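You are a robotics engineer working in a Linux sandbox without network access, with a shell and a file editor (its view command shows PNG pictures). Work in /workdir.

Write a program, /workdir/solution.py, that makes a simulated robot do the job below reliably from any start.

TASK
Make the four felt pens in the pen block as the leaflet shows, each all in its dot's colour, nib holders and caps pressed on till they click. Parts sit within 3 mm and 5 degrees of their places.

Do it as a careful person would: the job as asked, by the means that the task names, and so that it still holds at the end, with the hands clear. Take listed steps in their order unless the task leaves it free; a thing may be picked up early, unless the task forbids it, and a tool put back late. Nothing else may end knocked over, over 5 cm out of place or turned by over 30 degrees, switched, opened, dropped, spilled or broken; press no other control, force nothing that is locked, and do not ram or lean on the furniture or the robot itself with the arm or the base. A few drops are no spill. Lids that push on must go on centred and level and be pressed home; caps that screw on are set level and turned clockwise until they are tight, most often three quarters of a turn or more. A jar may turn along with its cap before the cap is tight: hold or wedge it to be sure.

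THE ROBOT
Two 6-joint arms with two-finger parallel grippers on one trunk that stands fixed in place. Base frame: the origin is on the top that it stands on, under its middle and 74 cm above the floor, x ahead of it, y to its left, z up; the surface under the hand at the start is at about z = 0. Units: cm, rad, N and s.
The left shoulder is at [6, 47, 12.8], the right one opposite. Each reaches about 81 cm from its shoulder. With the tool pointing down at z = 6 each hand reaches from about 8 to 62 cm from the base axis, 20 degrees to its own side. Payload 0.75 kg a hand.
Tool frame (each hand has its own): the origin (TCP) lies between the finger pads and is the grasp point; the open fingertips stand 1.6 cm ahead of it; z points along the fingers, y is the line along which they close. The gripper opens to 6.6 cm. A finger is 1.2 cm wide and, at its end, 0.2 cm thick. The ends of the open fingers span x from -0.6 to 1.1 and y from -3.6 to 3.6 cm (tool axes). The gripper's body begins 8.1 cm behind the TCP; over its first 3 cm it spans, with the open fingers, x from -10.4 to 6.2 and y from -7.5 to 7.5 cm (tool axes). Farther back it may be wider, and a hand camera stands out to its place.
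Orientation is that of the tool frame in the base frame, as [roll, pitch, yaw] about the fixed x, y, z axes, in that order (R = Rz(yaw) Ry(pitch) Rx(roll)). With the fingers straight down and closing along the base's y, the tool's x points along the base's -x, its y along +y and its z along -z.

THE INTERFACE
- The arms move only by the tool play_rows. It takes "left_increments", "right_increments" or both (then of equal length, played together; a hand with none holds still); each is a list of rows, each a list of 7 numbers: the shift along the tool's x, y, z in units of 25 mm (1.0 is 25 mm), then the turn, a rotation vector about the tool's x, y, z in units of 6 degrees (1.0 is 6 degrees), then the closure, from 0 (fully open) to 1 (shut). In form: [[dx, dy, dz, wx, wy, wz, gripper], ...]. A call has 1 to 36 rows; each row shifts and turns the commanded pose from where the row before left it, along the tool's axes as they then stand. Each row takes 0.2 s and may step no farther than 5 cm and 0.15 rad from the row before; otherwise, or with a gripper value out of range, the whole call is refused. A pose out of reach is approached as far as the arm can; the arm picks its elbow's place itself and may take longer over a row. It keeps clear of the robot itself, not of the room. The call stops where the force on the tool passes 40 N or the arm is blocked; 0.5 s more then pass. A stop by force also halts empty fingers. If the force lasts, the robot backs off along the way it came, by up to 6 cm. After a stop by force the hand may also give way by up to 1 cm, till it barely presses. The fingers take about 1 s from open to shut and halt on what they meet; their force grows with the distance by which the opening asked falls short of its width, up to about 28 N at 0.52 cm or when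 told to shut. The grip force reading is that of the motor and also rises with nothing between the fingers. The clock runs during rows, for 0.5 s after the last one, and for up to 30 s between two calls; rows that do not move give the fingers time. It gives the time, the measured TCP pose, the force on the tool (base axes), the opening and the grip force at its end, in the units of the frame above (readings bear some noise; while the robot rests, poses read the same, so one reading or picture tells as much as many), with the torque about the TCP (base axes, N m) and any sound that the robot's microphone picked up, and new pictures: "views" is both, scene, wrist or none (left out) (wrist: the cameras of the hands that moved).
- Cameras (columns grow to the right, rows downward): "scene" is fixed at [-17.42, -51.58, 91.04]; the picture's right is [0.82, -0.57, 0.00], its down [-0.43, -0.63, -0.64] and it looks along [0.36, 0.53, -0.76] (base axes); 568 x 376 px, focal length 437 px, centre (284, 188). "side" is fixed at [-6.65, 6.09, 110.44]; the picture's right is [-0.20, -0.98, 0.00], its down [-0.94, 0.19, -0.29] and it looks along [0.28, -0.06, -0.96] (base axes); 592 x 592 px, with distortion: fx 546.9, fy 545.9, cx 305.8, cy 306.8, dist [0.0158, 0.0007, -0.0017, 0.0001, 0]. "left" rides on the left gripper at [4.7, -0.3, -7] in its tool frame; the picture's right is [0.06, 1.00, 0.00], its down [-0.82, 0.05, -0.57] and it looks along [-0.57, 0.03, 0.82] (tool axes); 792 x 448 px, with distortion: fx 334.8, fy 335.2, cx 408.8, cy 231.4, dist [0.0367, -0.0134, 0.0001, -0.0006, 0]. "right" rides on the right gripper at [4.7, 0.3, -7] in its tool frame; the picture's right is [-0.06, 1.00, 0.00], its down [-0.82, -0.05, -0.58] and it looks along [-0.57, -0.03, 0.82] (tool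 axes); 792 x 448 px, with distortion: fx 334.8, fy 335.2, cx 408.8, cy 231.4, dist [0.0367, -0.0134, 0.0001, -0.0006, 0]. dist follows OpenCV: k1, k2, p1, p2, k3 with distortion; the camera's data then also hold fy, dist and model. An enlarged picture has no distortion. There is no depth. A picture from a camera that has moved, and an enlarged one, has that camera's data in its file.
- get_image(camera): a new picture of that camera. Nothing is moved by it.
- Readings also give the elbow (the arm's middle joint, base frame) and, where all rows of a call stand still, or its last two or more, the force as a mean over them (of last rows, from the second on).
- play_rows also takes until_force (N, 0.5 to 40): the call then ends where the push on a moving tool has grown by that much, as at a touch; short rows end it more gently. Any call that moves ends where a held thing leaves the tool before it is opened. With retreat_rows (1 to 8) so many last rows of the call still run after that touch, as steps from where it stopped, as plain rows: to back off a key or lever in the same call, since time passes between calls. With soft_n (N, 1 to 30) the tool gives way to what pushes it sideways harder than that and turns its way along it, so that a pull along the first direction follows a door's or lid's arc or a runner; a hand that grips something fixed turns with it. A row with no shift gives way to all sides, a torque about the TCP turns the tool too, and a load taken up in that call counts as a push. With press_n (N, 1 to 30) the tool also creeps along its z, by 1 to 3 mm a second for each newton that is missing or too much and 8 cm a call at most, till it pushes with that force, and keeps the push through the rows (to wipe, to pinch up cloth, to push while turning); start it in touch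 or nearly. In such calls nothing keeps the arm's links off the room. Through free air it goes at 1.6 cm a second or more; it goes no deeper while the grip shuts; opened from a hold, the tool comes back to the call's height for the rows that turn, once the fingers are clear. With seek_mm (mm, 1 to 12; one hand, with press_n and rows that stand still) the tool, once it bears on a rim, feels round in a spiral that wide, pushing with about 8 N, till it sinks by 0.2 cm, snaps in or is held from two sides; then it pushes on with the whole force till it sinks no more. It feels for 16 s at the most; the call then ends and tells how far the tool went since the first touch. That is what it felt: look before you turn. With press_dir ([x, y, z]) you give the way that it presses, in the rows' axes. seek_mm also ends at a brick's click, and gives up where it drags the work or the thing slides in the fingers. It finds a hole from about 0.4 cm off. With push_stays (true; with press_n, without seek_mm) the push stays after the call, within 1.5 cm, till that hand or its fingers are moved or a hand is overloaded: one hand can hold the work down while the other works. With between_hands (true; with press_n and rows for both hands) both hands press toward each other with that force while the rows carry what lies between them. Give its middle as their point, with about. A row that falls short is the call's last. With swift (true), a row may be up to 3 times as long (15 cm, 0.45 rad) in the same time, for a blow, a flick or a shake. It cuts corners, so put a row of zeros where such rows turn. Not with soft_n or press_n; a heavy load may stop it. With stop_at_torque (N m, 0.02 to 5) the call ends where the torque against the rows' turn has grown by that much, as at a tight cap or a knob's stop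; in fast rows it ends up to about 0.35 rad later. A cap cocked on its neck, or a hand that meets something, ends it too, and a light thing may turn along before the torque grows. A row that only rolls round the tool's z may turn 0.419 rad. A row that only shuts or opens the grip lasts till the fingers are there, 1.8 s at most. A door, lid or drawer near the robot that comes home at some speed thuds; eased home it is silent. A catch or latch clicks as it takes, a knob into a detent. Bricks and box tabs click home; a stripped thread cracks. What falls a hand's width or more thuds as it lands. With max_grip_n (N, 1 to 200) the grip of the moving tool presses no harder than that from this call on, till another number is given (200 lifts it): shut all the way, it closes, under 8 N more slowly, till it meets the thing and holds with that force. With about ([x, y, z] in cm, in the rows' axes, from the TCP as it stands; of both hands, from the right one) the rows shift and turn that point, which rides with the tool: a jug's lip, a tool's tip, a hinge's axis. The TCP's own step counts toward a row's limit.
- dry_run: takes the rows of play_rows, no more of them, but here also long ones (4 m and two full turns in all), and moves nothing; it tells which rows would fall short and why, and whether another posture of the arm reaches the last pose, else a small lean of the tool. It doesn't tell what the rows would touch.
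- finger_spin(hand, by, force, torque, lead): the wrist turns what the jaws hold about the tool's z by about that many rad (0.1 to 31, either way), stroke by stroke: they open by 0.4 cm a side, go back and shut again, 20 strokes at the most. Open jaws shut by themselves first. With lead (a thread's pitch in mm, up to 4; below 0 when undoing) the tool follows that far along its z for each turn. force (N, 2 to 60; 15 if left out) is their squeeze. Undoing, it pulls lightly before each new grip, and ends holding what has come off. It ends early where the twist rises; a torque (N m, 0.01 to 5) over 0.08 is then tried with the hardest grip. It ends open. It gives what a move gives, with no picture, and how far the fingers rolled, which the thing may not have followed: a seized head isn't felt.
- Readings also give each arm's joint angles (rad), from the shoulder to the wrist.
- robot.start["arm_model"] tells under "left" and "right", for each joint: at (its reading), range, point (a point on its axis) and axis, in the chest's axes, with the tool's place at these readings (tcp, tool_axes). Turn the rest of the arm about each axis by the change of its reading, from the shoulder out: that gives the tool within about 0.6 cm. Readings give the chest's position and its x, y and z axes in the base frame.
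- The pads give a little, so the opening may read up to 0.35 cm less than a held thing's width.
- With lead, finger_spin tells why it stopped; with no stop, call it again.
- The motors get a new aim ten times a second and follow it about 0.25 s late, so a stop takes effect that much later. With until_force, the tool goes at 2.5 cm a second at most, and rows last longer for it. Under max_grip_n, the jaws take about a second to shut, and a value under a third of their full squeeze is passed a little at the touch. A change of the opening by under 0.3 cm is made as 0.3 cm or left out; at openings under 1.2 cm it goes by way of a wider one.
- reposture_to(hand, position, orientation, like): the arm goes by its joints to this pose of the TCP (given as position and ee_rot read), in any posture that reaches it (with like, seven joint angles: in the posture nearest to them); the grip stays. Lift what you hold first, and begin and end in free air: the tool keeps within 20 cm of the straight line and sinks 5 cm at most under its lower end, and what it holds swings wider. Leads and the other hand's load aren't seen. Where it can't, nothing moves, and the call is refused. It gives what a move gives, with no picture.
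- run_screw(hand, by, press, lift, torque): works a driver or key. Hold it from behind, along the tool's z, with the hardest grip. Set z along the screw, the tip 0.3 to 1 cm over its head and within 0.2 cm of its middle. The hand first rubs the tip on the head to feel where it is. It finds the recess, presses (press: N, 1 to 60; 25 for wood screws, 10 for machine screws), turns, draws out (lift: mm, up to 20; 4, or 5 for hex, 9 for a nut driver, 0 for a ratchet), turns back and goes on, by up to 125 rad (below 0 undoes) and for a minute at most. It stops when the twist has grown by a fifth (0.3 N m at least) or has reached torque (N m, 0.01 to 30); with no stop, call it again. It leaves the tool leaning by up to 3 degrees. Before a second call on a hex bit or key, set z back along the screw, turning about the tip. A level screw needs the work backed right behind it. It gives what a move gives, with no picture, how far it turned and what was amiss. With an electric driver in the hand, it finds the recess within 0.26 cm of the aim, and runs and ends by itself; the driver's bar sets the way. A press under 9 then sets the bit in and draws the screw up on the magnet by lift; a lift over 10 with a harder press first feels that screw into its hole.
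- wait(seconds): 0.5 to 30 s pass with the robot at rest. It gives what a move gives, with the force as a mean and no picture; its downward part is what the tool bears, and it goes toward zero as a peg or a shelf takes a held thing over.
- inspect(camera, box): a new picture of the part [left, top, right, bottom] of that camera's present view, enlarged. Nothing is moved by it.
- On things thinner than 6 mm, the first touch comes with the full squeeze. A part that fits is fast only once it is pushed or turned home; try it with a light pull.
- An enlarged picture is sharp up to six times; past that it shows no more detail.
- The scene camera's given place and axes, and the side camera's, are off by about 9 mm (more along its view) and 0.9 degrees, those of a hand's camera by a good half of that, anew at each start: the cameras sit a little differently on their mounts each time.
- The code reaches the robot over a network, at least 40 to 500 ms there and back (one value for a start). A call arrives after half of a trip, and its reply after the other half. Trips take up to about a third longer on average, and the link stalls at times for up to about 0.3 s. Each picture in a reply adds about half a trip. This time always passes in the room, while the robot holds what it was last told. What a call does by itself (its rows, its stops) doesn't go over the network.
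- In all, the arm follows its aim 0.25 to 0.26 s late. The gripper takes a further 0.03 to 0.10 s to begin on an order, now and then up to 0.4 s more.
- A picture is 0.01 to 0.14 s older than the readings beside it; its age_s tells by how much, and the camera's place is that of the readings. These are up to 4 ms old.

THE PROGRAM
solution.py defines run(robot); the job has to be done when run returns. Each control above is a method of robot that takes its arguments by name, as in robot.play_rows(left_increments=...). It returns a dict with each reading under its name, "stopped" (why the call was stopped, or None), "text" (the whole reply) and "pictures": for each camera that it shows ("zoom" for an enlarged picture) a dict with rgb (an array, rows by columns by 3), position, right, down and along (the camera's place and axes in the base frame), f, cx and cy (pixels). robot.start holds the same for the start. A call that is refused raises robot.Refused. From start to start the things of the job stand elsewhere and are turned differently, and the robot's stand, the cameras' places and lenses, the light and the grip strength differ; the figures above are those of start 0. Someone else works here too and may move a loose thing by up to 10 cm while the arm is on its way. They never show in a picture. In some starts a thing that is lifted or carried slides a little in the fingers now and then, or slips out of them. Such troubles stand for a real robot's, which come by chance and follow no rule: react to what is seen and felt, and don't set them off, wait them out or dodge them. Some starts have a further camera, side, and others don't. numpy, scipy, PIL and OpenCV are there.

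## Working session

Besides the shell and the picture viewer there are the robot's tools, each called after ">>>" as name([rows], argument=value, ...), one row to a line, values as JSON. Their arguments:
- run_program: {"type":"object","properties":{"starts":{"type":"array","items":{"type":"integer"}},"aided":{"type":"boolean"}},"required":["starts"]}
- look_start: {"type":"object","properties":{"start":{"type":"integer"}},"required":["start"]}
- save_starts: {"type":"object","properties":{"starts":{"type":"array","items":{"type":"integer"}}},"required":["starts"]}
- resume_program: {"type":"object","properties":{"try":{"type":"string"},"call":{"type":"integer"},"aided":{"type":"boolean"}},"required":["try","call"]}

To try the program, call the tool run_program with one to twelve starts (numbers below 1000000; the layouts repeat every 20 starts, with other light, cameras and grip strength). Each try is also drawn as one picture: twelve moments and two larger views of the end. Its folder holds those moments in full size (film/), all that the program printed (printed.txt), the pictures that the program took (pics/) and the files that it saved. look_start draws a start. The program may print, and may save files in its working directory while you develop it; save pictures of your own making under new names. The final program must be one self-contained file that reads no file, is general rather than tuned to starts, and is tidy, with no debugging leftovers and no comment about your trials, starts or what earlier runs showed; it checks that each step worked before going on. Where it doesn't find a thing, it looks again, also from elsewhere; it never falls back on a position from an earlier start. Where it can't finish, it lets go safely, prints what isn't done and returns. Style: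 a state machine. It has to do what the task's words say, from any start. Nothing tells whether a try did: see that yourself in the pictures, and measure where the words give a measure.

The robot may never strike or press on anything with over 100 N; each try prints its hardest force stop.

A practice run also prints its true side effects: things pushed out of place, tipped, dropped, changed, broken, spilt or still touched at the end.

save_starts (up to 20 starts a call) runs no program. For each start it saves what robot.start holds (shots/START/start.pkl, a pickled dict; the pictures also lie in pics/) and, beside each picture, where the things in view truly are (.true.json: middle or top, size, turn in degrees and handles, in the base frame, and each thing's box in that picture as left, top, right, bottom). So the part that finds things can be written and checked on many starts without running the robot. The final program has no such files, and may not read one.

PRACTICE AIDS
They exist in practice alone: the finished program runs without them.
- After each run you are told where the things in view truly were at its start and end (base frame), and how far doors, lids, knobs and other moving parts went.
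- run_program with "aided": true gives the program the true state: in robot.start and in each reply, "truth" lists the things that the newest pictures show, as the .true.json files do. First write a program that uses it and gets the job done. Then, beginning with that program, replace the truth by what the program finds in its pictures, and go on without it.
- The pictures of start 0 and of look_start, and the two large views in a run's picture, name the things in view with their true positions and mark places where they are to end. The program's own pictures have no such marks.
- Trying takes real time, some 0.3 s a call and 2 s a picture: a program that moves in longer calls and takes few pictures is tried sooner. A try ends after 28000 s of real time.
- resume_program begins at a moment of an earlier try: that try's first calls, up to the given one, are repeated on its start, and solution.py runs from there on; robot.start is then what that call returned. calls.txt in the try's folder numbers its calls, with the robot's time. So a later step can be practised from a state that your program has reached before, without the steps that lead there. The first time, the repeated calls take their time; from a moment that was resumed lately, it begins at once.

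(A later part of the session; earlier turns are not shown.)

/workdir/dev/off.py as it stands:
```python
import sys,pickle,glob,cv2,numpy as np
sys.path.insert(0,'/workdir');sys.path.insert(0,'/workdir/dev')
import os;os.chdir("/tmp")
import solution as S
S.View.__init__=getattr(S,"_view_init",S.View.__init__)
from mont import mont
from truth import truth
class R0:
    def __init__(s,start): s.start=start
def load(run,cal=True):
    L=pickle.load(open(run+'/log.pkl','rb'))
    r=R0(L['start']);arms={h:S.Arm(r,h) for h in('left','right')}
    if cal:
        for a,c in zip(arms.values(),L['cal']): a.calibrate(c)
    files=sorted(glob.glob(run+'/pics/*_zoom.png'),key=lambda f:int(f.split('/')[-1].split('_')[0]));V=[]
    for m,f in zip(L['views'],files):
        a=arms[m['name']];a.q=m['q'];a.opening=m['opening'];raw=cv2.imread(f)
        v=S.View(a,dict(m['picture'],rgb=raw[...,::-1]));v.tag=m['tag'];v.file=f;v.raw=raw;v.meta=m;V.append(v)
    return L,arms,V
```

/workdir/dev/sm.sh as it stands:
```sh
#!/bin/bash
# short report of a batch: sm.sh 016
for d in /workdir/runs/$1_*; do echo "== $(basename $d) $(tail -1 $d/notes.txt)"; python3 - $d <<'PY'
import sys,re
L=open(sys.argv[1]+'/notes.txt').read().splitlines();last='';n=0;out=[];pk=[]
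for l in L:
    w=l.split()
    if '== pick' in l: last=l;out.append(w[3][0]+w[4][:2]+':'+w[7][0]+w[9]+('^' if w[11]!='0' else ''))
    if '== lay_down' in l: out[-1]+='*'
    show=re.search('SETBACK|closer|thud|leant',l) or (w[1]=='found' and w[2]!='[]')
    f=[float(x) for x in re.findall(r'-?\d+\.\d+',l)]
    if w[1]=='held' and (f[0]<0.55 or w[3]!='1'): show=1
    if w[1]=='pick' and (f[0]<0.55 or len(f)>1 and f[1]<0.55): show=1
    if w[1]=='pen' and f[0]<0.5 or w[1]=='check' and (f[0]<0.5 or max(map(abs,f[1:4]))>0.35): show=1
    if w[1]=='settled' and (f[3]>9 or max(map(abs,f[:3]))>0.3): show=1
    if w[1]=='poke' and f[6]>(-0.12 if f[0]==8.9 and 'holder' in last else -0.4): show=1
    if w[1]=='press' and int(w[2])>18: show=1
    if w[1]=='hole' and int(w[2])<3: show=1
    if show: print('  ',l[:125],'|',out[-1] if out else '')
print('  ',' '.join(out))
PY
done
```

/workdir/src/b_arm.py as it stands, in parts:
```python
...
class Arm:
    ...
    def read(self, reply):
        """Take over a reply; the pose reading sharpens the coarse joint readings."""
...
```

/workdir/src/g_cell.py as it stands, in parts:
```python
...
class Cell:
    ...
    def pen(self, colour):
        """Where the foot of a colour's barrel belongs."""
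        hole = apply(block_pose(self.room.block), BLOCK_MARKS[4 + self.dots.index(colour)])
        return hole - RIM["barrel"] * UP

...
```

```bash
cd /workdir/dev; cat ov.py rejob.py t21.py; ./sm.sh 016 | cut -c1-170 | head -170
```

```text
# overlay: python3 ov.py run first last [scale] ; draws the known parts (at next view's state) on the views
import sys
from off import *
def draw(v,meta,col=(255,0,255)):
    im=v.raw.copy()
    parts=[S.Part(*p) for p in meta['parts']]
    if meta['in_hand'] is not None and v.meta['in_hand'] is not None:
        parts.append(S.Part(*meta['part'],v.tool@meta['in_hand']))
    for p in parts:
        if not v.shows(p.ends).any(): continue
        pts,_=p.outline(v.eye,[o for o in parts if o is not p],0.25)
        pts=pts[pts[:,2]>S.sunk(p)]
        for x,y in v.project(pts): cv2.circle(im,(int(round(x)),int(round(y))),1,col,-1)
    return im
if __name__=='__main__':
    run='/workdir/runs/'+sys.argv[1];L,arms,V=load(run)
    idx=[]
    for a in sys.argv[2].split(','):
        b=a.split('-');idx+=list(range(int(b[0]),int(b[-1])+1))
    ims=[]
    for i in idx:
        im=draw(V[i],V[min(i+1,len(V)-1)].meta if V[min(i+1,len(V)-1)].tag==V[i].tag else V[i].meta) if len(sys.argv)<6 else V[i].raw.copy()
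        cv2.putText(im,'%d %s'%(i,V[i].tag),(3,24),0,0.9,(255,0,255),2);ims.append(im)
    mont(ims,'/tmp/ov.png',int(sys.argv[4]) if len(sys.argv)>4 else 2,float(sys.argv[3]) if len(sys.argv)>3 else 0.75)
from off import *
from solution import *
np.set_printoptions(precision=2,suppress=True,linewidth=200,floatmode='fixed')
def rejob(run,i,chart=True):
    L,arms,V=load('/workdir/runs/'+run)
    j=Job(R0(L['start']));j.arms=arms;j.room=Room(arms.values());j.room.block=L['block']
    first=[k for k,v in enumerate(V) if v.tag not in('prepare','calibrate','survey')]
    if chart: j.room.chart=table_chart(V[:first[0]] if first else V)
    j.room.rack,j.room.mat,j.room.leaflet,j.room.walls=L['room']
    j.dots=read_dots([v for v in V if v.tag=='calibrate'],j.room.block)
    m=V[i].meta
    for k,c,p in m['parts']:
        p=Part(k,c,p);(j.seated if length(p.middle-j.seat(p).middle)<0.3 else j.loose)[p.key]=p
    for a in arms.values(): a.q=PARKED.copy();a.opening=FULL_OPENING
    a=arms[m['name']];a.q=m['q'];a.opening=m['opening']
    if m['part']: j.part=Part(*m['part'],None)
    if m['in_hand'] is not None:
        j.in_hand=m['in_hand'];j.part.pose=a.pose()@j.in_hand
        j.hold=Hold(a,apply(inverse(j.in_hand),UP)[2],0,0,1,0);j.hold.pose=inverse(j.in_hand);a.closure=1
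    j.target=m.get('target')
    return j,a,V,L
from rejob import *
j,a,V,L=rejob(sys.argv[1],int(sys.argv[2]))
col=sys.argv[3];kind=sys.argv[4];views=V[:int(sys.argv[2])+1];P=np.array(eval(sys.argv[5]))
j.loose.pop((kind,col),None)
ims=[]
for i,v in enumerate(views):
    if not v.shows(P) or length(v.eye-P)>60: continue
    c=v.project(P).astype(int);s=int(v.scale(P)*3.5);im=cv2.getRectSubPix(v.raw,(2*s,2*s),tuple(map(float,c)));im=cv2.resize(im,(200,200),interpolation=cv2.INTER_CUBIC);cv2.putText(im,str(i),(3,20),0,.7,(255,0,255),2);ims.append(im)
    for g in candidates(v,col,[kind],j.parts(),j.room.floors):
        if length((g.middle-P)[:2])<4:
            m=g.middle;p,s=confirm(g,views,j.parts());print(i,g.standing,m,'->',p.middle,p.axis,'%.2f'%s,[round(agreement(p,[w],j.parts(),0),2) for w in views if w.shows(P) and length(w.eye-P)<60])
mont(ims,'/tmp/ov.png',6,1)
== 016_start24 v191 cpu 128.60
   v49 check 0.88 [-0.03  0.04 -0.52] [-0.00  0.00  1.00] | rba:l0
   v54 poke 8.90 [ 0.00 -0.00  0.59] [ 0.03 -0.08 -0.38] 2.50 | bco:l15
   v79 poke 8.90 [-0.02 -0.03  0.37] [0.09 0.12 0.06] 8.30 | gho:r78^
   v80 poke 8.90 [-0.10  0.03  0.46] [0.04 0.13 0.08] 9.40 | gho:r78^
   v81 poke 8.90 [0.15 0.01 0.41] [0.18 0.07 0.03] 9.50 | gho:r78^
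   v82 poke 8.90 [0.12 0.16 0.46] [0.19 0.26 0.10] 8.30 | gho:r78^
   v83 poke 8.90 [-0.09  0.07  0.38] [0.11 0.28 0.08] 8.70 | gho:r78^
   v84 poke 8.90 [-0.10 -0.01  0.38] [-0.03  0.09  0.05] 8.20 | gho:r78^
   v85 poke 8.90 [-0.02 -0.09  0.44] [0.08 0.00 0.04] 7.60 | gho:r78^
   v119 pick 0.00 | yca:r25^
   v119 SETBACK the yellow cap is not where it was | yca:r25^
   v133 closer green cap [ 36.81 -25.71   1.89] True | yca:r25^
   v140 pick 0.00 | gca:r15^
   v140 SETBACK the green cap is not where it was | gca:r15^
   v153 pick 0.00 | gca:r25^
   v153 SETBACK the green cap is not where it was | gca:r25^
   v169 held 0.54 4 [-0.01 -0.00  0.02  0.00 -0.01] | gca:r15
   v172 pick 0.00 | bca:r65^
   v172 SETBACK the blue cap is not where it was | bca:r65^
   bba:l15 gba:l0 yba:l0 rba:l0 bco:l15 gco:l15 yco:l0 rco:l0 gho:r78^ bho:r55^ rho:r105* rho:l45^ yho:r105^* yho:l45^ rca:r35^ yca:r25^ yca:r35^ gca:r15^ gca:r25^ gca:r1
== 016_start25 v143 cpu 96.55
   v27 pick 0.00 | bba:l45
   v27 SETBACK the blue barrel is not where it was | bba:l45
   bba:l45 bba:l55^ gba:l35 yba:l25 rba:l15 bco:r55^ gco:l55^ yco:l25 rco:l15 rho:r45^ yho:r15^ gho:r0 bho:r55^ rca:r45^ yca:r0 gca:r0 bca:r65^
== 016_start26 v368 cpu 198.99
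   v30 poke 3.00 [-0.05 -0.04  0.48] [-0.01 -0.08 -0.30] 1.30 | bba:l15
   v31 poke 3.00 [ 0.07 -0.02  0.42] [ 0.09 -0.06 -0.26] 1.20 | bba:l15
   v32 poke 3.00 [0.17 0.03 0.63] [ 0.05 -0.06 -0.32] 1.50 | bba:l15
   v33 poke 3.00 [0.06 0.16 0.26] [ 0.06  0.11 -0.08] 2.60 | bba:l15
   v34 poke 3.00 [-0.07  0.10  0.54] [-0.04  0.06 -0.09] 3.80 | bba:l15
   v59 poke 8.90 [-0.01  0.04  0.53] [ 0.18 -0.33 -0.13] 6.70 | bco:l25
   v60 poke 8.90 [-0.00 -0.08  0.39] [ 0.09 -0.10 -0.11] 7.50 | bco:l25
   v61 poke 8.90 [0.20 0.00 0.43] [ 0.26 -0.04 -0.09] 4.90 | bco:l25
   v62 poke 8.90 [0.10 0.18 0.37] [ 0.17  0.07 -0.12] 5.20 | bco:l25
   v63 poke 8.90 [-0.13  0.13  0.48] [ 0.04 -0.21 -0.14] 12.10 | bco:l25
   v64 poke 8.90 [-0.13  0.00  0.39] [-0.06 -0.05 -0.11] 4.50 | bco:l25
   v110 poke 8.90 [-0.01 -0.02  0.39] [ 0.19 -0.27  0.31] 12.30 | rho:l45^
   v111 poke 8.90 [-0.03  0.05  0.28] [ 0.08 -0.25 -0.05] 8.00 | rho:l45^
   v112 poke 8.90 [ 0.18 -0.01  0.36] [ 0.23 -0.20 -0.06] 9.20 | rho:l45^
   v113 poke 8.90 [0.07 0.19 0.26] [ 0.11 -0.14 -0.04] 9.00 | rho:l45^
   v114 poke 8.90 [-0.09  0.18  0.41] [ 0.00 -0.10 -0.03] 8.70 | rho:l45^
   v115 poke 8.90 [-0.16  0.08  0.40] [-0.05 -0.19 -0.02] 8.50 | rho:l45^
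   v116 poke 8.90 [-0.05 -0.07  0.32] [ 0.06 -0.43 -0.01] 9.30 | rho:l45^
   v117 poke 8.90 [ 0.09 -0.11  0.52] [ 0.22 -0.41 -0.01] 8.50 | rho:l45^
   v118 poke 8.90 [ 0.30 -0.04  0.44] [ 0.35 -0.29 -0.03] 9.50 | rho:l45^
   v119 poke 8.90 [0.20 0.27 0.37] [ 0.09 -0.09 -0.06] 8.00 | rho:l45^
   v120 poke 8.90 [0.01 0.28 0.39] [ 0.03 -0.03 -0.08] 9.70 | rho:l45^
   v121 poke 8.90 [-0.16  0.25  0.41] [-0.11 -0.10 -0.08] 8.10 | rho:l45^
   v122 poke 8.90 [-0.34  0.00  0.44] [-0.08 -0.22 -0.07] 8.90 | rho:l45^
   v123 poke 8.90 [-0.22 -0.22  0.44] [-0.13 -0.46 -0.05] 10.10 | rho:l45^
   v124 poke 8.90 [-0.02 -0.28  0.32] [ 0.09 -0.43 -0.03] 9.30 | rho:l45^
   v125 poke 8.90 [ 0.22 -0.21  0.43] [ 0.34 -0.43 -0.04] 9.60 | rho:l45^
   v126 SETBACK the red holder does not go in | rho:l45^
   v144 closer red core [27.53  8.00  6.34] False | rho:l45^
   v152 found [('core', 'red'), ('holder', 'red')] [25.69 31.86 -0.03] [ 27.54 -31.74   0.07] [41.94  4.61 -0.09] (np.float64(67 | rho:l45^
   v152 SETBACK the red core is not to be seen | rho:l45^
   v175 found [('core', 'red'), ('holder', 'red')] [25.94 32.11 -0.03] [ 27.44 -31.54   0.07] [41.69  4.36 -0.11] (np.float64(68 | rho:l45^
   v175 SETBACK the red core is not to be seen | rho:l45^
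   v189 closer red holder [30.98  3.99  5.09] False | rho:l45^
   v201 found [('core', 'red'), ('holder', 'red')] [25.69 32.11 -0.05] [ 27.44 -31.74   0.07] [41.94  4.61 -0.11] (np.float64(68 | rho:l45^
   v201 SETBACK the red core is not to be seen | rho:l45^
   v224 found [('core', 'red'), ('holder', 'red')] [25.69 32.11 -0.05] [ 27.54 -31.74   0.07] [41.94  4.36 -0.09] (np.float64(68 | rho:l45^
   v224 SETBACK the red core is not to be seen | rho:l45^
   v247 found [('core', 'red'), ('holder', 'red')] [25.94 31.86 -0.03] [ 27.44 -31.64   0.07] [41.94  4.61 -0.11] (np.float64(68 | rho:l45^
   v249 SETBACK the yellow cap is not where it was | yca:r35^
   v272 found [('core', 'red'), ('holder', 'red')] [25.69 32.11 -0.05] [ 27.44 -31.79   0.07] [41.94  4.61 -0.12] (np.float64(68 | yca:r35^
   v276 held 0.72 4 [ 0.90  0.06 -0.24  0.02 -0.21] | yca:r45^
   v279 press 22 [-0.12  0.27 -0.29] 20.60 0 | yca:r45^
   v279 press 26 [-0.14  0.27 -0.30] 22.40 0 | yca:r45^
   v279 press 30 [-0.14  0.27 -0.32] 26.40 0 | yca:r45^
   v279 SETBACK the yellow cap did not click | yca:r45^
   v302 found [('core', 'red'), ('holder', 'red')] [25.69 32.11 -0.02] [ 27.54 -31.54   0.07] [41.69  4.36 -0.11] (np.float64(67 | yca:r45^
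   v303 pick 0.00 | yca:l15^
   v303 SETBACK the yellow cap is not where it was | yca:l15^
   v326 found [('core', 'red'), ('holder', 'red'), ('cap', 'green')] [25.69 32.11 -0.03] [ 27.44 -31.74   0.07] [41.69  4.61 -0. | yca:l15^
   v327 pick 0.00 | yca:r15^
   v327 SETBACK the yellow cap is not where it was | yca:r15^
   v350 found [('core', 'red'), ('holder', 'red')] [25.69 32.11 -0.05] [ 27.59 -31.74   0.07] [41.69  4.61 -0.09] (np.float64(67 | yca:r15^
   v353 held 0.47 4 [-0.10 -0.02 -0.08  0.01  0.05] | yca:l0
   v366 check 0.31 [ 0.02 -0.00 -0.05] [-0.00 -0.00  1.00] | bca:r35^
   bba:l15 gba:l0 yba:l0 rba:l0 bco:l25 gco:l15 yco:l0 rco:l0 yho:r0 gho:r15^ bho:r55^ rho:r90* rho:l45^ yca:r35^ yca:r45^ yca:l15^ yca:r15^ yca:l0 gca:r45^ bca:r35^
== 016_start27 v246 cpu 122.07
   v28 closer green holder [ 27.43 -32.84   3.17] True | 
   v50 hole 2 [0.07 0.01 0.00] | rba:l0
   v84 pick 0.77 0.51 [ 0.03  0.05 -0.18] [-0.06 -0.02  1.00] | gho:r15^
   v104 held 0.70 4 [ 0.73 -0.00 -0.10 -0.00 -0.18] | rca:r45^
   v104 SETBACK the right arm cannot follow that line | rca:r45^
   v107 press 22 [-0.27  0.24 -0.36] 15.40 0 | rca:r45^
   v107 press 26 [-0.20  0.26 -0.63] 23.50 1 | rca:r45^
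   v109 pick 0.00 | yca:r25^
   v109 SETBACK the yellow cap is not where it was | yca:r25^
   v130 pen 0.47 [ 0.03  0.01 -0.11] [-0.01  0.00  1.00] | gca:r15^
   v132 check 0.00 [-0.02 -0.01 -0.04] [-0.01  0.00  1.00] | gca:r15^
   v132 SETBACK the green cap is not in its place | gca:r15^
   v155 found [('cap', 'red')] [32.32 38.24 -0.08] [ 30.62 -29.86   0.12] [47.32  8.99 -0.20] (np.float64(73.5), np.float64(-63. | gca:r15^
   v161 SETBACK the red cap is not to be seen | bca:r65^
   v184 found [('cap', 'red')] [32.07 37.49 -0.06] [ 30.67 -29.91   0.11] [47.57  9.24 -0.18] (np.float64(73.75), np.float64(-63 | bca:r65^
   v184 SETBACK the red cap is not to be seen | bca:r65^
   v198 press 22 [ 0.08 -0.18 -0.51] 20.50 0 | rca:l0
   v198 press 26 [ 0.06 -0.15 -0.58] 21.20 0 | rca:l0
   v198 press 30 [ 0.02 -0.07 -1.60] 20.50 0 | rca:l0
   v198 SETBACK the red cap did not click | rca:l0
   v221 found [('cap', 'red')] [32.32 36.99 -0.06] [ 30.62 -29.91   0.12] [47.57  9.24 -0.18] (np.float64(73.5), np.float64(-63. | rca:l0
   v221 SETBACK the red cap is not to be seen | rca:l0
   v244 found [('cap', 'red')] [32.07 37.49 -0.06] [ 30.67 -30.01   0.12] [47.57  8.99 -0.20] (np.float64(73.25), np.float64(-63 | rca:l0
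   bba:l15 gba:l0 yba:l0 rba:l0 bco:l15 gco:l15 yco:l0 rco:l0 rho:r55 gho:r15^ yho:r65^ bho:r45^ rca:r45^ yca:r25^ yca:r35^ gca:r15^ bca:r65^ rca:l0
== 016_start28 v368 cpu 213.24
   v84 poke 8.90 [0.01 0.07 0.46] [0.13 0.21 0.32] 8.60 | yho:r55^
   v85 poke 8.90 [-0.02  0.04  0.41] [0.17 0.23 0.34] 9.70 | yho:r55^
   v86 poke 8.90 [ 0.18 -0.06  0.31] [0.33 0.18 0.32] 9.40 | yho:r55^
   v87 poke 8.90 [0.06 0.12 0.35] [0.28 0.30 0.36] 9.80 | yho:r55^
   v88 poke 8.90 [-0.15  0.15  0.42] [0.15 0.35 0.36] 9.50 | yho:r55^
   v89 poke 8.90 [-0.14  0.04  0.32] [0.07 0.19 0.35] 7.80 | yho:r55^
   v90 poke 8.90 [-0.08 -0.17  0.39] [ 0.03 -0.00 -0.02] 8.00 | yho:r55^
   v91 poke 8.90 [ 0.06 -0.16  0.43] [ 0.16  0.07 -0.02] 7.50 | yho:r55^
   v92 poke 8.90 [0.23 0.00 0.35] [0.37 0.12 0.03] 6.70 | yho:r55^
   v93 poke 8.90 [0.18 0.22 0.45] [0.38 0.36 0.05] 7.40 | yho:r55^
   v94 poke 8.90 [0.01 0.30 0.44] [0.18 0.38 0.03] 6.50 | yho:r55^
   v95 poke 8.90 [-0.28  0.17  0.36] [0.05 0.43 0.38] 8.60 | yho:r55^
   v96 poke 8.90 [-0.35  0.06  0.46] [-0.12  0.26  0.35] 8.70 | yho:r55^
   v97 poke 8.90 [-0.22 -0.19  0.46] [0.04 0.04 0.27] 7.20 | yho:r55^
   v98 poke 8.90 [ 0.05 -0.34  0.41] [ 0.14 -0.05  0.28] 8.50 | yho:r55^
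   v99 poke 8.90 [ 0.22 -0.16  0.40] [0.31 0.01 0.04] 6.30 | yho:r55^
   v100 SETBACK the yellow holder does not go in | yho:r55^
   v123 found [('core', 'yellow'), ('holder', 'yellow')] [32.32 38.48 -0.03] [ 32.82 -27.72   0.01] [50.57 10.98  0.00] (np.floa | yho:r55^
   v123 SETBACK the yellow core is not to be seen | yho:r55^
   v146 found [('core', 'yellow'), ('holder', 'yellow')] [32.32 38.23 -0.02] [ 32.82 -27.57   0.02] [50.57 10.73  0.00] (np.floa | yho:r55^
   v146 SETBACK the yellow core is not to be seen | yho:r55^
   v169 found [('core', 'yellow'), ('holder', 'yellow')] [32.32 38.23 -0.03] [ 32.77 -27.72   0.00] [50.57 10.48 -0.01] (np.floa | yho:r55^
   v169 SETBACK the yellow core is not to be seen | yho:r55^
   v192 found [('core', 'yellow'), ('holder', 'yellow')] [32.32 38.23 -0.05] [ 32.97 -27.72   0.01] [50.32 10.73  0.02] (np.floa | yho:r55^
   v192 SETBACK the yellow core is not to be seen | yho:r55^
   v215 found [('core', 'yellow'), ('holder', 'yellow')] [32.32 38.23 -0.03] [ 32.82 -27.62   0.02] [50.32 10.73 -0.01] (np.floa | yho:r55^
   v220 poke 8.90 [-0.06 -0.00  0.39] [ 0.09  0.19 -0.02] 6.70 | gho:r55^
   v221 poke 8.90 [-0.01 -0.00  0.43] [ 0.10  0.19 -0.06] 5.80 | gho:r55^
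   v222 poke 8.90 [0.15 0.07 0.49] [ 0.24  0.23 -0.06] 6.60 | gho:r55^
   v223 poke 8.90 [0.03 0.12 0.33] [ 0.20  0.26 -0.06] 7.70 | gho:r55^
   v224 poke 8.90 [-0.06  0.09  0.40] [ 0.08  0.34 -0.04] 6.10 | gho:r55^
   v225 poke 8.90 [-0.17 -0.01  0.42] [-0.06  0.21 -0.05] 7.50 | gho:r55^
   v226 poke 8.90 [-0.09 -0.07  0.39] [ 0.10  0.04 -0.05] 6.40 | gho:r55^
   v227 poke 8.90 [ 0.06 -0.16  0.50] [ 0.15  0.08 -0.09] 7.30 | gho:r55^
   v228 poke 8.90 [0.29 0.01 0.46] [ 0.28  0.24 -0.06] 7.80 | gho:r55^
   v229 poke 8.90 [0.26 0.21 0.47] [ 0.30  0.40 -0.04] 6.60 | gho:r55^
   v230 poke 8.90 [0.00 0.24 0.35] [ 0.10  0.43 -0.04] 7.30 | gho:r55^
   v231 poke 8.90 [-0.15  0.21  0.41] [-0.07  0.35 -0.02] 6.30 | gho:r55^
   v232 poke 8.90 [-0.36 -0.03  0.39] [-0.11  0.20 -0.04] 7.80 | gho:r55^
   v233 poke 8.90 [-0.26 -0.21  0.31] [-0.08 -0.07 -0.07] 5.60 | gho:r55^
   v234 poke 8.90 [-0.02 -0.25  0.41] [ 0.15 -0.16 -0.06] 7.30 | gho:r55^
   v235 poke 8.90 [ 0.26 -0.26  0.38] [ 0.18 -0.01 -0.02] 7.00 | gho:r55^
   v236 SETBACK the green holder does not go in | gho:r55^
   v259 found [('core', 'yellow'), ('core', 'green'), ('holder', 'yellow'), ('holder', 'green')] [32.32 38.48 -0.03] [ 32.87 -27 | gho:r55^
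   v259 SETBACK the green core is not to be seen | gho:r55^
   v282 found [('core', 'yellow'), ('holder', 'yellow')] [32.07 38.23 -0.03] [ 32.87 -27.57   0.02] [50.32 10.73 -0.03] (np.floa | gho:r55^
   v294 pick 0.36 | rca:l35^
   v294 SETBACK the red cap is not where it was | rca:l35^
   v317 found [('core', 'yellow'), ('holder', 'yellow')] [32.32 38.48 -0.03] [ 32.72 -27.72   0.01] [50.32 10.98  0.00] (np.floa | rca:l35^
   v319 pick 0.00 | gca:r35^
   v319 SETBACK the green cap is not where it was | gca:r35^
   v333 closer yellow core [ 35.07 -23.45   1.96] False | gca:r35^
   v345 found [('core', 'yellow'), ('holder', 'yellow')] [32.32 38.48 -0.03] [ 32.92 -27.72   0.01] [50.32 10.73  0.00] (np.floa | gca:r35^
   v353 pick 0.48 0.69 [-0.01  0.21 -0.26] [ 0.44 -0.89  0.11] | bca:r35^
   bba:l15 gba:l0 yba:l0 rba:l0 bco:l15 gco:l15 yco:l0 rco:l0 rho:r45^ yho:r55^ gho:r55^ gho:r15^ bho:r65^ rca:l35^ gca:r35^ gca:r45^ bca:r35^ rca:r90* rca:r35^
== 016_start29 v341 cpu 158.98
   v28 closer blue holder [ 24.29 -41.28   2.40] True | 
   v84 settled [ 0.37 -0.08 -0.02] 1.80 | yho:r65^
   v85 held 0.74 4 [ 0.12 -0.03 -0.52 -0.04 -0.01] | yho:r65^
   v87 press 22 [0.15 0.14 0.18] 24.50 0 | yho:r65^
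   v87 press 26 [ 0.04  0.07 -0.19] 25.10 1 | yho:r65^
   v93 poke 8.90 [-0.07  0.12  0.50] [0.25 0.12 0.03] 9.10 | gho:r55^
```

```bash
cd /workdir/dev; python3 ov.py 016_start24 119,140,153,172 0.6 2; cp /tmp/ov.png /tmp/a.png; python3 ov.py 016_start27 104,105,106,107,108,109,132,130 0.5 3; cp /tmp/ov.png /tmp/b.png
```

```text
(no output)
```

View /tmp/a.png

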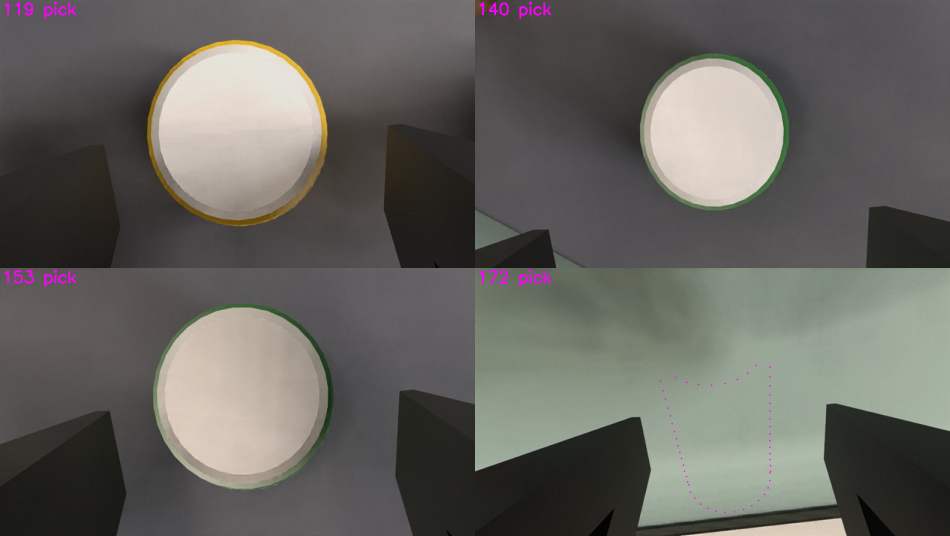

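View /tmp/b.png

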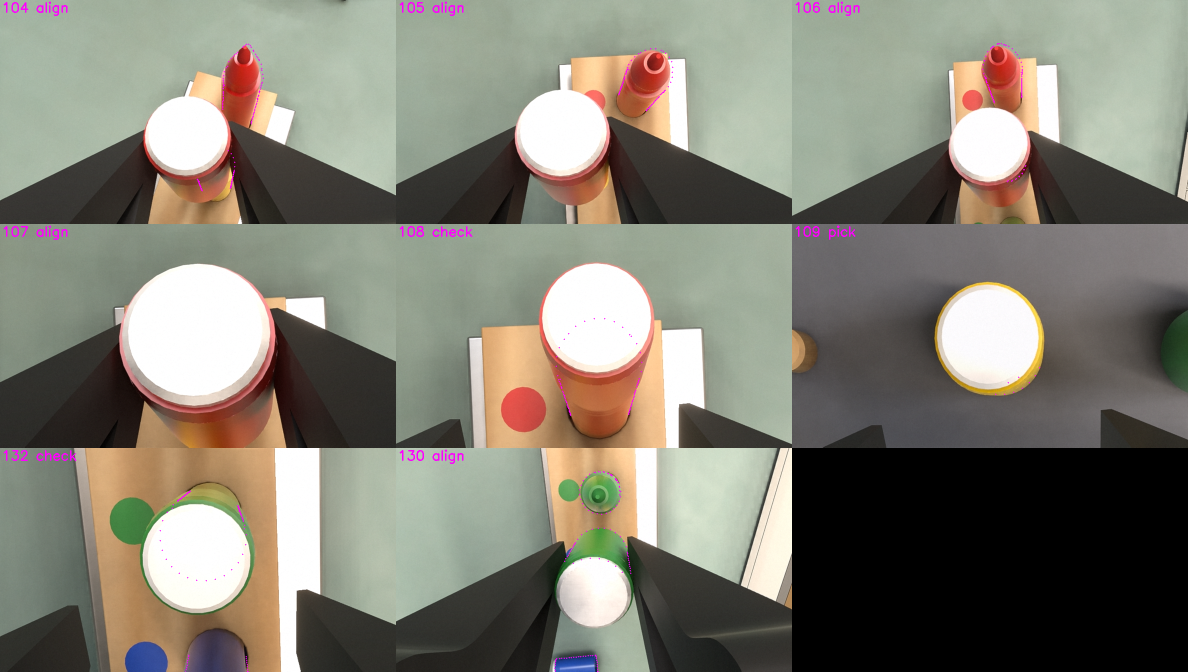

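```bash
cd /workdir/dev; cat > t24.py <<'EOF'
import sys,re,glob
kind=sys.argv[1]
for d in sorted(sum([glob.glob('/workdir/runs/%s_*'%b) for b in sys.argv[2:]],[])):
    L=open(d+'/notes.txt').read().splitlines();cur=None
    def out():
        if cur and kind in cur[0]: print(d[-7:],' '.join(cur))
    for l in L:
        w=l.split();f=[float(x) for x in re.findall(r'-?\d+\.\d+',l)]
        if '==' in l and w[2]=='pick':
            out();cur=[w[3][0]+w[4]+':'+w[7][0]+w[9]+('^' if w[11]!='0' else '')+' h'+w[13]]
        if not cur: continue
        if w[1]=='pen': cur.append('pen(z%.2f)'%f[3])
        if w[1]=='poke' and len(cur)<8: cur.append('P%.2f/%.0f'%(f[6]+(0 if f[0]<9.5 else 0),f[7]) if f[0]<9.5 or kind=='cap' else 'c%.2f'%f[6])
        if w[1]=='seat' and kind in('holder','cap'): cur.append('seat %.2f/%.0f'%(f[2],f[3]))
        if w[1]=='press': last='F%s %.2f/%.0f %s'%(w[2],f[2],f[3],w[-1]); cur.append(last) if w[-1]!='0' else None
        if w[1]=='check': cur.append('chk z%.2f'%f[3])
    out()
EOF
python3 t24.py holder 015 016; python3 t24.py cap 015 016 | grep seat
```

```text
start20 rholder:l65^ h1.1 pen(z-0.24) c-0.80 P-0.26/8 seat 0.49/9 F12 -0.03/14 1 chk z0.02
start20 gholder:r15^ h1.1 pen(z-0.14) c-0.72 P-0.28/9 seat 0.52/11 F12 -0.01/15 1 chk z0.08
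start20 bholder:l120 h1.1
start20 bholder:r55^ h1.1 pen(z-0.17) c-0.80 P-0.18/8 seat 0.59/8 F12 0.01/12 1 chk z0.02
start20 yholder:r105 h0.8
start20 yholder:l65^ h1.1 pen(z-0.23) c-0.80 P-0.16/8 P-0.19/8 seat 0.54/8 F12 0.01/13 1 chk z0.06
start21 yholder:r15^ h1.1 pen(z-0.03) c-0.73 P-0.24/8 seat 0.47/11 F12 -0.00/15 1 chk z0.02
start21 gholder:r15^ h1.1 pen(z-0.06) c-0.89 P-0.24/9 seat 0.54/8 F12 -0.04/13 1 chk z0.01
start21 bholder:r45^ h1.1 pen(z-0.07) c-0.81 P-0.21/8 seat 0.43/11 F12 -0.06/15 1 chk z-0.08
start21 rholder:r105^ h0.8
start21 rholder:l45^ h1.1 pen(z-0.08) c-0.69 P-0.26/8 seat 0.47/9 F12 -0.11/15 1 chk z-0.05
start22 rholder:r55^ h1.1
start22 rholder:r65^ h1.5
start22 yholder:r45^ h0.8 pen(z-0.01) c-0.86 P-0.25/6 seat 0.48/8 F16 -0.10/16 1 chk z-0.15
start22 gholder:r45^ h0.8 pen(z-0.14) c-0.83 P-0.19/7 seat 0.56/8 F16 -0.05/16 1 chk z0.03
start22 bholder:r15^ h1.1 pen(z-0.26) pen(z-0.27)
start22 bholder:r0 h1.5
start22 bholder:r78^ h1.1 pen(z-0.12) c-0.89 P-0.30/8 seat 0.47/9 F12 -0.10/11 1 chk z-0.06
start22 rholder:r105 h1.1
start22 rholder:l45^ h1.1 pen(z-0.06) c-1.08 P-0.31/9 seat 0.48/6 F12 -0.12/16 1 chk z-0.03
start23 yholder:r15^ h1.1 pen(z0.03) c-0.81 P-0.32/8 seat 0.48/6 F12 -0.14/13 1 chk z-0.06
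start23 gholder:r15^ h1.1 pen(z-0.11) c-0.79 P-0.18/9 seat 0.53/11 F12 0.03/12 1 chk z0.04
start23 bholder:r55^ h1.1 pen(z-0.14) c-0.69 P-0.22/6 seat 0.54/8 F12 -0.06/15 1 chk z-0.07
start23 rholder:r105 h0.8
start23 rholder:l45^ h1.1 pen(z-0.07) c-0.82 P-0.24/8 seat 0.50/9 F12 -0.09/12 1 chk z-0.07
start24 gholder:r78^ h0.8 pen(z-0.10) c-0.87 P0.06/8 P0.08/9 P0.03/10 P0.10/8 P0.08/9 seat 0.55/5 F14 -0.09/15 1 chk z-0.06
start24 bholder:r55^ h1.1 pen(z0.03) c-0.75 P-0.37/6 seat 0.40/6 F14 -0.24/16 1 chk z-0.20
start24 rholder:r105 h1.1
start24 rholder:l45^ h1.1 pen(z-0.08) c-0.75 P-0.32/8 seat 0.48/8 F10 -0.11/12 1 chk z-0.06
start24 yholder:r105^ h0.8
start24 yholder:l45^ h1.1 pen(z0.14) c-0.74 P-0.42/5 seat 0.35/5 F18 -0.36/16 1 chk z-0.23
start25 rholder:r45^ h1.1 pen(z-0.16) c-0.81 P-0.19/7 seat 0.56/9 F10 -0.03/13 1 chk z0.07
start25 yholder:r15^ h1.5 pen(z-0.09) c-0.92 P-0.24/9 seat 0.48/8 F10 -0.04/14 1 chk z0.04
start25 gholder:r0 h1.5 pen(z-0.17) c-0.78 P-0.24/11 seat 0.47/10 F10 0.00/11 1 chk z0.13
start25 bholder:r55^ h0.8 pen(z-0.13) c-0.71 P-0.31/8 seat 0.45/10 F10 -0.09/11 1 chk z-0.01
start26 yholder:r0 h1.1 pen(z0.03) c-0.77 P-0.34/11 seat 0.45/10 F14 0.02/10 1 chk z0.05
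start26 gholder:r15^ h1.5 pen(z-0.08) c-0.80 P-0.18/9 seat 0.59/8 F14 -0.03/17 1 chk z0.01
start26 bholder:r55^ h0.8 pen(z-0.22) c-0.72 P-0.18/7 seat 0.58/8 F10 -0.02/11 1 chk z-0.02
start26 rholder:r90 h0.8
start26 rholder:l45^ h1.1 pen(z-0.30) c-0.79 P0.31/12 P-0.05/8 P-0.06/9 P-0.04/9 P-0.03/9
start27 rholder:r55 h1.1 pen(z-0.01) c-0.79 P-0.19/5 seat 0.55/6 F18 -0.15/14 1 chk z-0.05
start27 gholder:r15^ h1.1 pen(z-0.09) c-0.81 P-0.20/8 seat 0.49/8 F14 -0.06/13 1 chk z0.01
start27 yholder:r65^ h1.5 pen(z-0.17) c-0.88 P-0.16/5 seat 0.63/7 F10 -0.01/13 1 chk z-0.03
start27 bholder:r45^ h1.1 pen(z-0.20) c-0.86 P-0.14/8 seat 0.66/7 F10 0.02/12 1 chk z0.07
start28 rholder:r45^ h1.5 pen(z-0.12) c-0.85 P-0.14/7 seat 0.58/6 F14 -0.01/15 1 chk z-0.05
start28 yholder:r55^ h1.1 pen(z-0.32) c-0.87 P0.32/9 P0.34/10 P0.32/9 P0.36/10 P0.36/10
start28 gholder:r55^ h0.8 pen(z-0.25) c-0.67 P-0.02/7 P-0.06/6 P-0.06/7 P-0.06/8 P-0.04/6
start28 gholder:r15^ h1.1 pen(z-0.26) P-0.21/11 seat 0.55/7 F14 0.13/14 1 chk z0.14
start28 bholder:r65^ h0.8 pen(z-0.10) c-0.84 P-0.27/6 seat 0.51/6 F10 -0.13/12 1 chk z-0.09
start29 rholder:r45^ h1.1 pen(z-0.08) c-1.03 P-0.29/8 seat 0.45/9 F14 -0.04/13 1 chk z-0.01
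start29 yholder:r65^ h1.5 pen(z-0.10) c-0.81 P-0.24/8 seat 0.54/5 F26 -0.19/25 1 chk z-0.02
start29 gholder:r55^ h1.1 pen(z-0.08) c-0.80 P0.03/9 P-0.24/6 seat 0.51/7 F14 -0.10/15 1 chk z-0.08
start29 bholder:r105^ h1.1
start29 bholder:r45^ h1.1 pen(z-0.09) c-0.83 P-0.25/8 seat 0.51/9 F14 -0.01/11 1 chk z0.02
start20 rcap:r45^ h3.0 pen(z-0.14) P-0.94/2 seat 0.05/7 F20 -0.25/19 1 chk z0.04
start20 ycap:r45^ h1.0 pen(z-0.11) P-0.80/2 seat 0.09/3 F8 -0.05/10 1 chk z-0.04
start20 gcap:r15^ h2.3 pen(z-0.06) P-0.81/2 seat 0.14/2 F8 -0.09/12 1 chk z-0.08
start20 bcap:r65^ h2.3 pen(z-0.17) P-0.81/1 seat 0.12/4 F8 -0.04/14 1 chk z-0.01
start21 gcap:r45^ h2.3 pen(z-0.02) P-0.83/2 seat 0.00/1 F4 -0.14/8 1 chk z-0.19
start21 rcap:r45^ h2.3 pen(z-0.10) P-0.76/2 seat 0.06/3 F12 -0.62/14 1 chk z-0.00
start21 bcap:r78^ h2.3 pen(z-0.10) P-0.77/2 seat 0.08/3 F8 -0.08/10 1 chk z-0.11
start22 ycap:r15^ h2.3 pen(z-0.03) P-0.90/3 seat 0.07/3 F4 -0.09/12 1 chk z-0.11
start22 gcap:r15^ h2.3 pen(z-0.05) P-0.87/3 seat 0.09/2 F8 -0.10/12 1 chk z-0.17
start22 bcap:r65^ h2.3 pen(z-0.18) P-0.79/2 seat 0.07/2 F8 -0.06/14 1 chk z-0.04
start22 rcap:r35^ h2.3 pen(z-0.05) P-0.77/2 seat -0.00/4 F8 -0.11/7 1 chk z-0.07
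start23 rcap:r55^ h3.0 pen(z-0.09) P-0.90/2 seat 0.04/4 F12 -0.11/16 1 chk z-0.08
start23 ycap:r15^ h2.3 pen(z-0.05) P-0.70/2 seat 0.05/8 F8 -0.06/12 1 chk z-0.08
start23 gcap:r65^ h2.3 pen(z-0.21) P-0.81/2 seat 0.16/4 F8 -0.01/9 1 chk z0.00
start23 bcap:r35^ h2.3 pen(z-0.11) P-0.85/2 seat 0.04/4 F8 -0.11/12 1 chk z-0.06
start24 rcap:r35^ h1.6 pen(z-0.04) P-0.43/1 seat -0.05/4 F14 -0.21/11 1 chk z-0.12
start24 ycap:r35^ h2.3 pen(z-0.09) P-0.53/2 seat 0.25/2 F10 -0.14/12 1 chk z-0.11
start24 gcap:r15 h2.3 pen(z-0.14) P-0.75/1 seat 0.22/2 F10 -0.08/11 1 chk z0.01
start24 bcap:r55^ h2.3 pen(z-0.14) P-0.77/2 seat 0.05/2 F10 -0.11/12 1 chk z-0.10
start25 rcap:r45^ h2.3 pen(z-0.12) P-0.93/2 seat 0.08/3 F6 -0.07/11 1 chk z-0.07
start25 ycap:r0 h2.3 pen(z-0.19) P-1.10/1 seat 0.10/8 F6 -0.03/14 1 chk z0.09
start25 gcap:r0 h2.3 pen(z-0.09) P-0.74/2 seat 0.03/4 F6 -0.12/10 1 chk z-0.08
start25 bcap:r65^ h2.3 pen(z-0.20) P-0.72/2 seat 0.10/2 F6 -0.08/9 1 chk z-0.02
start26 ycap:r45^ h2.3 pen(z-0.07) P-0.79/2 seat 0.39/3
start26 ycap:l0 h2.3 pen(z0.27) seat 0.10/-2 F10 -0.52/14 1 chk z-0.35
start26 gcap:r45^ h2.3 pen(z-0.29) P-0.79/3 seat 0.13/2 F6 -0.01/9 1 chk z0.04
start26 bcap:r35^ h2.3 pen(z-0.18) P-0.79/2 seat 0.04/4 F6 -0.10/10 1 chk z-0.05
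start27 rcap:r45^ h2.3 pen(z-0.04) pen(z-0.11) P-0.81/1 seat 0.42/2 F26 -0.63/24 1 chk z-0.00
start27 ycap:r35^ h2.3 pen(z-0.10) P-0.73/2 seat 0.08/1 F10 -0.13/10 1 chk z-0.12
start27 gcap:r15^ h2.3 pen(z-0.11) P-0.79/2 seat 0.07/4 F6 -0.07/10 1 chk z-0.04
start27 bcap:r65^ h2.3 pen(z-0.13) P-0.76/1 seat 0.12/3 F10 -0.14/13 1 chk z-0.03
start27 rcap:l0 h2.3 pen(z-0.40) seat 0.25/11
start28 gcap:r45^ h3.0 pen(z-0.25) P-0.74/2 seat 0.20/4 F10 0.05/12 1 chk z0.07
start28 bcap:r35^ h2.3 pen(z-0.05) P-0.77/2 seat 0.07/2 F10 -0.21/11 1 chk z-0.10
start28 rcap:r35^ h2.3 pen(z-0.25) P-0.71/2 seat 0.21/5 F10 0.09/9 1 chk z0.08
start29 rcap:r35^ h1.6 pen(z0.00) P-0.74/1 seat -0.02/4 F6 -0.18/8 1 chk z-0.12
start29 ycap:r35^ h2.3 pen(z-0.06) P-0.95/1 seat -0.02/7 F14 -0.13/8 1 chk z-0.13
start29 gcap:r15 h2.3 pen(z-0.06) P-1.08/1 seat -0.02/6 F10 -0.14/12 1 chk z-0.05
start29 bcap:r78^ h1.6 pen(z-0.14) P-0.95/2 seat 0.10/4 F10 -0.11/14 1 chk z-0.04
```

```bash
cd /workdir/dev; python3 t24.py barrel 015 016 | cut -c1-120 | awk 'NR%1==0' | head -50; python3 t24.py core 015 016 | cut -c1-120| head -50; grep -A12 "^v29" ../runs/016_start26/notes.txt | cut -c1-140
```

```text
start20 bbarrel:l0 h7.0 P-0.25/4 P-0.98/1 chk z-0.09
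start20 gbarrel:l0 h7.0 P-0.75/2 chk z-0.14
start20 ybarrel:l0 h7.0 P-0.80/2 chk z-0.23
start20 rbarrel:l0 h7.0 P-0.80/-1 chk z-0.03
start21 bbarrel:l15 h7.0 P-0.87/2 chk z-0.05
start21 gbarrel:l0 h7.0 P-0.56/-0 chk z-0.10
start21 ybarrel:l0 h7.0 P-0.76/2 chk z-0.17
start21 rbarrel:l0 h7.0 P-0.77/1 chk z-0.15
start22 bbarrel:l15 h7.0 P-0.50/1 chk z-0.14
start22 gbarrel:l0 h7.0 P-0.59/1 chk z-0.14
start22 ybarrel:l0 h7.0 P-0.19/14 P-0.76/2 chk z-0.24
start22 rbarrel:l0 h7.0 P-0.62/2 chk z-0.14
start22 bbarrel:r90^ h7.0
start22 bbarrel:r90 h7.0
start22 bbarrel:r65^ h7.0 P-0.78/2 chk z-0.14
start23 bbarrel:l0 h7.0 P-0.95/2 chk z-0.15
start23 gbarrel:l0 h7.0 P-0.72/2 chk z-0.16
start23 ybarrel:l0 h7.0 P-0.64/2 chk z-0.27
start23 rbarrel:l0 h7.0 P-0.68/1 chk z-0.21
start24 bbarrel:l15 h7.0 P-0.78/2 chk z0.15
start24 gbarrel:l0 h7.0 P-0.69/2 chk z-0.19
start24 ybarrel:l0 h7.0 P-0.84/2 chk z-0.15
start24 rbarrel:l0 h7.0 P-0.89/2 chk z-0.52
start25 bbarrel:l45 h5.0
start25 bbarrel:l55^ h7.0 P-0.90/2 chk z-0.04
start25 gbarrel:l35 h7.0 P-0.94/-0 chk z-0.15
start25 ybarrel:l25 h7.0 P-0.86/2 chk z-0.06
start25 rbarrel:l15 h7.0 P-0.57/2 chk z-0.09
start26 bbarrel:l15 h7.0 P-0.30/1 P-0.26/1 P-0.32/2 P-0.08/3 P-0.09/4 P-0.63/3 chk z-0.09
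start26 gbarrel:l0 h7.0 P-0.84/1 chk z-0.07
start26 ybarrel:l0 h7.0 P-0.80/2 chk z-0.23
start26 rbarrel:l0 h7.0 P-0.83/1 chk z-0.10
start27 bbarrel:l15 h7.0 P-0.54/2 chk z-0.13
start27 gbarrel:l0 h7.0 P-0.59/2 chk z-0.13
start27 ybarrel:l0 h7.0 P-0.88/2 chk z-0.07
start27 rbarrel:l0 h7.0 P-0.76/3 chk z-0.11
start28 bbarrel:l15 h7.0 P-0.70/2 chk z-0.19
start28 gbarrel:l0 h7.0 P-0.74/2 chk z-0.19
start28 ybarrel:l0 h7.0 P-0.77/2 chk z-0.18
start28 rbarrel:l0 h7.0 P-0.86/1 chk z-0.13
start29 bbarrel:l15 h7.0 P-0.68/2 chk z-0.06
start29 gbarrel:l0 h7.0 P-1.04/1 chk z-0.12
start29 ybarrel:l0 h7.0 P-0.78/2 chk z-0.18
start29 rbarrel:l0 h7.0 P-0.76/1 chk z-0.06
start20 bcore:l15 h8.9 pen(z-0.05) P-0.62/2 chk z0.07
start20 gcore:l0 h8.9 pen(z-0.21) P-0.72/3 chk z0.25
start20 ycore:l0 h8.9 pen(z-0.12) P-1.04/2 chk z0.03
start20 rcore:l0 h8.9 pen(z-0.20) P-0.74/2 chk z0.05
start21 bcore:l25 h8.0 pen(z-0.13) P-0.84/2 chk z0.14
start21 gcore:l15 h8.9 pen(z-0.19) P-0.81/2 chk z0.18
start21 ycore:l0 h8.9 pen(z-0.23) P-0.85/2 chk z0.08
start21 rcore:l0 h8.9 pen(z-0.02) P-0.68/2 chk z-0.09
start22 bcore:l25 h8.9 pen(z-0.09) P-0.54/-1 chk z0.13
start22 gcore:l15 h8.9 pen(z-0.19) P-0.74/3 chk z0.15
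start22 ycore:l0 h8.9 pen(z-0.10) P-0.70/2 chk z-0.04
start22 rcore:l0 h8.9 pen(z-0.24) P-0.76/2 chk z0.14
start23 bcore:l15 h8.9 pen(z-0.05) P-0.82/3 chk z0.05
start23 gcore:l15 h8.9 pen(z-0.14) P-0.82/3 chk z0.08
start23 ycore:l15 h8.9 pen(z-0.07) P-0.77/2 chk z0.09
start23 rcore:l15 h8.9 pen(z-0.12) P-0.84/2 chk z0.11
start24 bcore:l15 h8.9 pen(z-0.24) P-0.38/2 P-0.59/2 chk z0.15
start24 gcore:l15 h8.9 pen(z-0.08) P-0.88/2 chk z0.07
start24 ycore:l0 h8.9 pen(z-0.24) P-0.65/1 chk z0.10
start24 rcore:l0 h8.9 pen(z-0.20) P-0.83/2 chk z0.15
start25 bcore:r55^ h8.9 pen(z-0.18) P-0.83/1 chk z0.10
start25 gcore:l55^ h8.0 pen(z-0.14) P-0.74/1 chk z0.14
start25 ycore:l25 h8.9 pen(z-0.12) P-0.72/2 chk z0.14
start25 rcore:l15 h8.9 pen(z-0.19) P-0.86/3 chk z0.16
start26 bcore:l25 h8.9 pen(z0.06) P-0.13/7 P-0.11/8 P-0.09/5 P-0.12/5 P-0.14/12 P-0.11/4 chk z-0.02
start26 gcore:l15 h8.9 pen(z-0.10) P-0.66/2 chk z0.11
start26 ycore:l0 h8.9 pen(z-0.05) P-0.76/3 chk z0.02
start26 rcore:l0 h8.9 pen(z-0.24) P-0.83/2 chk z0.13
start27 bcore:l15 h8.9 pen(z-0.14) P-0.82/2 chk z0.15
start27 gcore:l15 h8.9 pen(z-0.20) P-0.97/2 chk z0.17
start27 ycore:l0 h8.9 pen(z-0.28) P-0.93/3 chk z0.13
start27 rcore:l0 h8.9 pen(z-0.19) P-0.75/2 chk z0.12
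start28 bcore:l15 h8.9 pen(z-0.01) P-0.76/2 chk z-0.00
start28 gcore:l15 h8.9 pen(z-0.21) P-0.73/2 chk z0.19
start28 ycore:l0 h8.9 pen(z-0.05) P-0.84/2 chk z0.09
start28 rcore:l0 h8.9 pen(z-0.23) P-0.93/3 chk z0.18
start29 bcore:l15 h8.9 pen(z-0.15) P-0.76/2 chk z0.20
start29 gcore:l15 h8.9 pen(z-0.09) P-0.65/1 chk z0.12
start29 ycore:l0 h8.9 pen(z0.02) P-0.84/3 chk z-0.10
start29 rcore:l0 h8.9 pen(z-0.05) P-0.66/2 chk z0.05
v29 held 0.66 1 [ 0.00 -0.02  0.02 -0.00 -0.00]
v29 hole 3 [-0.13  0.04  0.10]
v30 held 0.63 1 [-0.02  0.00  0.02 -0.00  0.00]
v30 poke 3.00 [-0.05 -0.04  0.48] [-0.01 -0.08 -0.30] 1.30
v31 held 0.63 1 [ 0.01 -0.01  0.00 -0.00 -0.00]
v31 poke 3.00 [ 0.07 -0.02  0.42] [ 0.09 -0.06 -0.26] 1.20
v32 held 0.63 1 [-0.01 -0.02 -0.01 -0.00  0.00]
v32 poke 3.00 [0.17 0.03 0.63] [ 0.05 -0.06 -0.32] 1.50
v33 held 0.63 1 [ 0.01 -0.01  0.00 -0.00 -0.00]
v33 poke 3.00 [0.06 0.16 0.26] [ 0.06  0.11 -0.08] 2.60
v34 held 0.63 1 [ 0.01  0.01 -0.01  0.00 -0.00]
v34 poke 3.00 [-0.07  0.10  0.54] [-0.04  0.06 -0.09] 3.80
v35 held 0.64 1 [-0.01 -0.00  0.00 -0.00  0.00]
v35 poke 3.00 [-0.18 -0.03  0.68] [-0.02 -0.06 -0.63] 2.70
--
v290 review yellow holder 0.47 [-0.01 -0.06  0.93]
v290 review green holder 1.00 [-0.00 -0.04 -0.12]
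v290 review blue holder 0.84 [ 0.01 -0.03  0.06]
v290 review yellow cap 0.91 [-0.02  0.04  0.09]
v302 found [('core', 'red'), ('holder', 'red')] [25.69 32.11 -0.02] [ 27.54 -31.54   0.07] [41.69  4.36 -0.11] (np.float64(67.75), np.float6
v302 ways [1.4]
v302 == pick yellow cap cpu 167 left lean 15 roll 3 h 2.3
v303 pick 0.00
v303 SETBACK the yellow cap is not where it was
v303 == recover yellow cap cpu 167 
v303 == survey  cpu 167 
v314 review yellow holder 0.45 [-0.05 -0.01  0.13]
v314 review green holder 1.00 [ 0.05  0.02 -0.03]
v314 review blue holder 0.88 [ 0.03 -0.01  0.06]
v314 review yellow cap 0.91 [0.01 0.07 0.12]
v314 review green cap 0.17 [ 0.52  0.27 -0.16]
```

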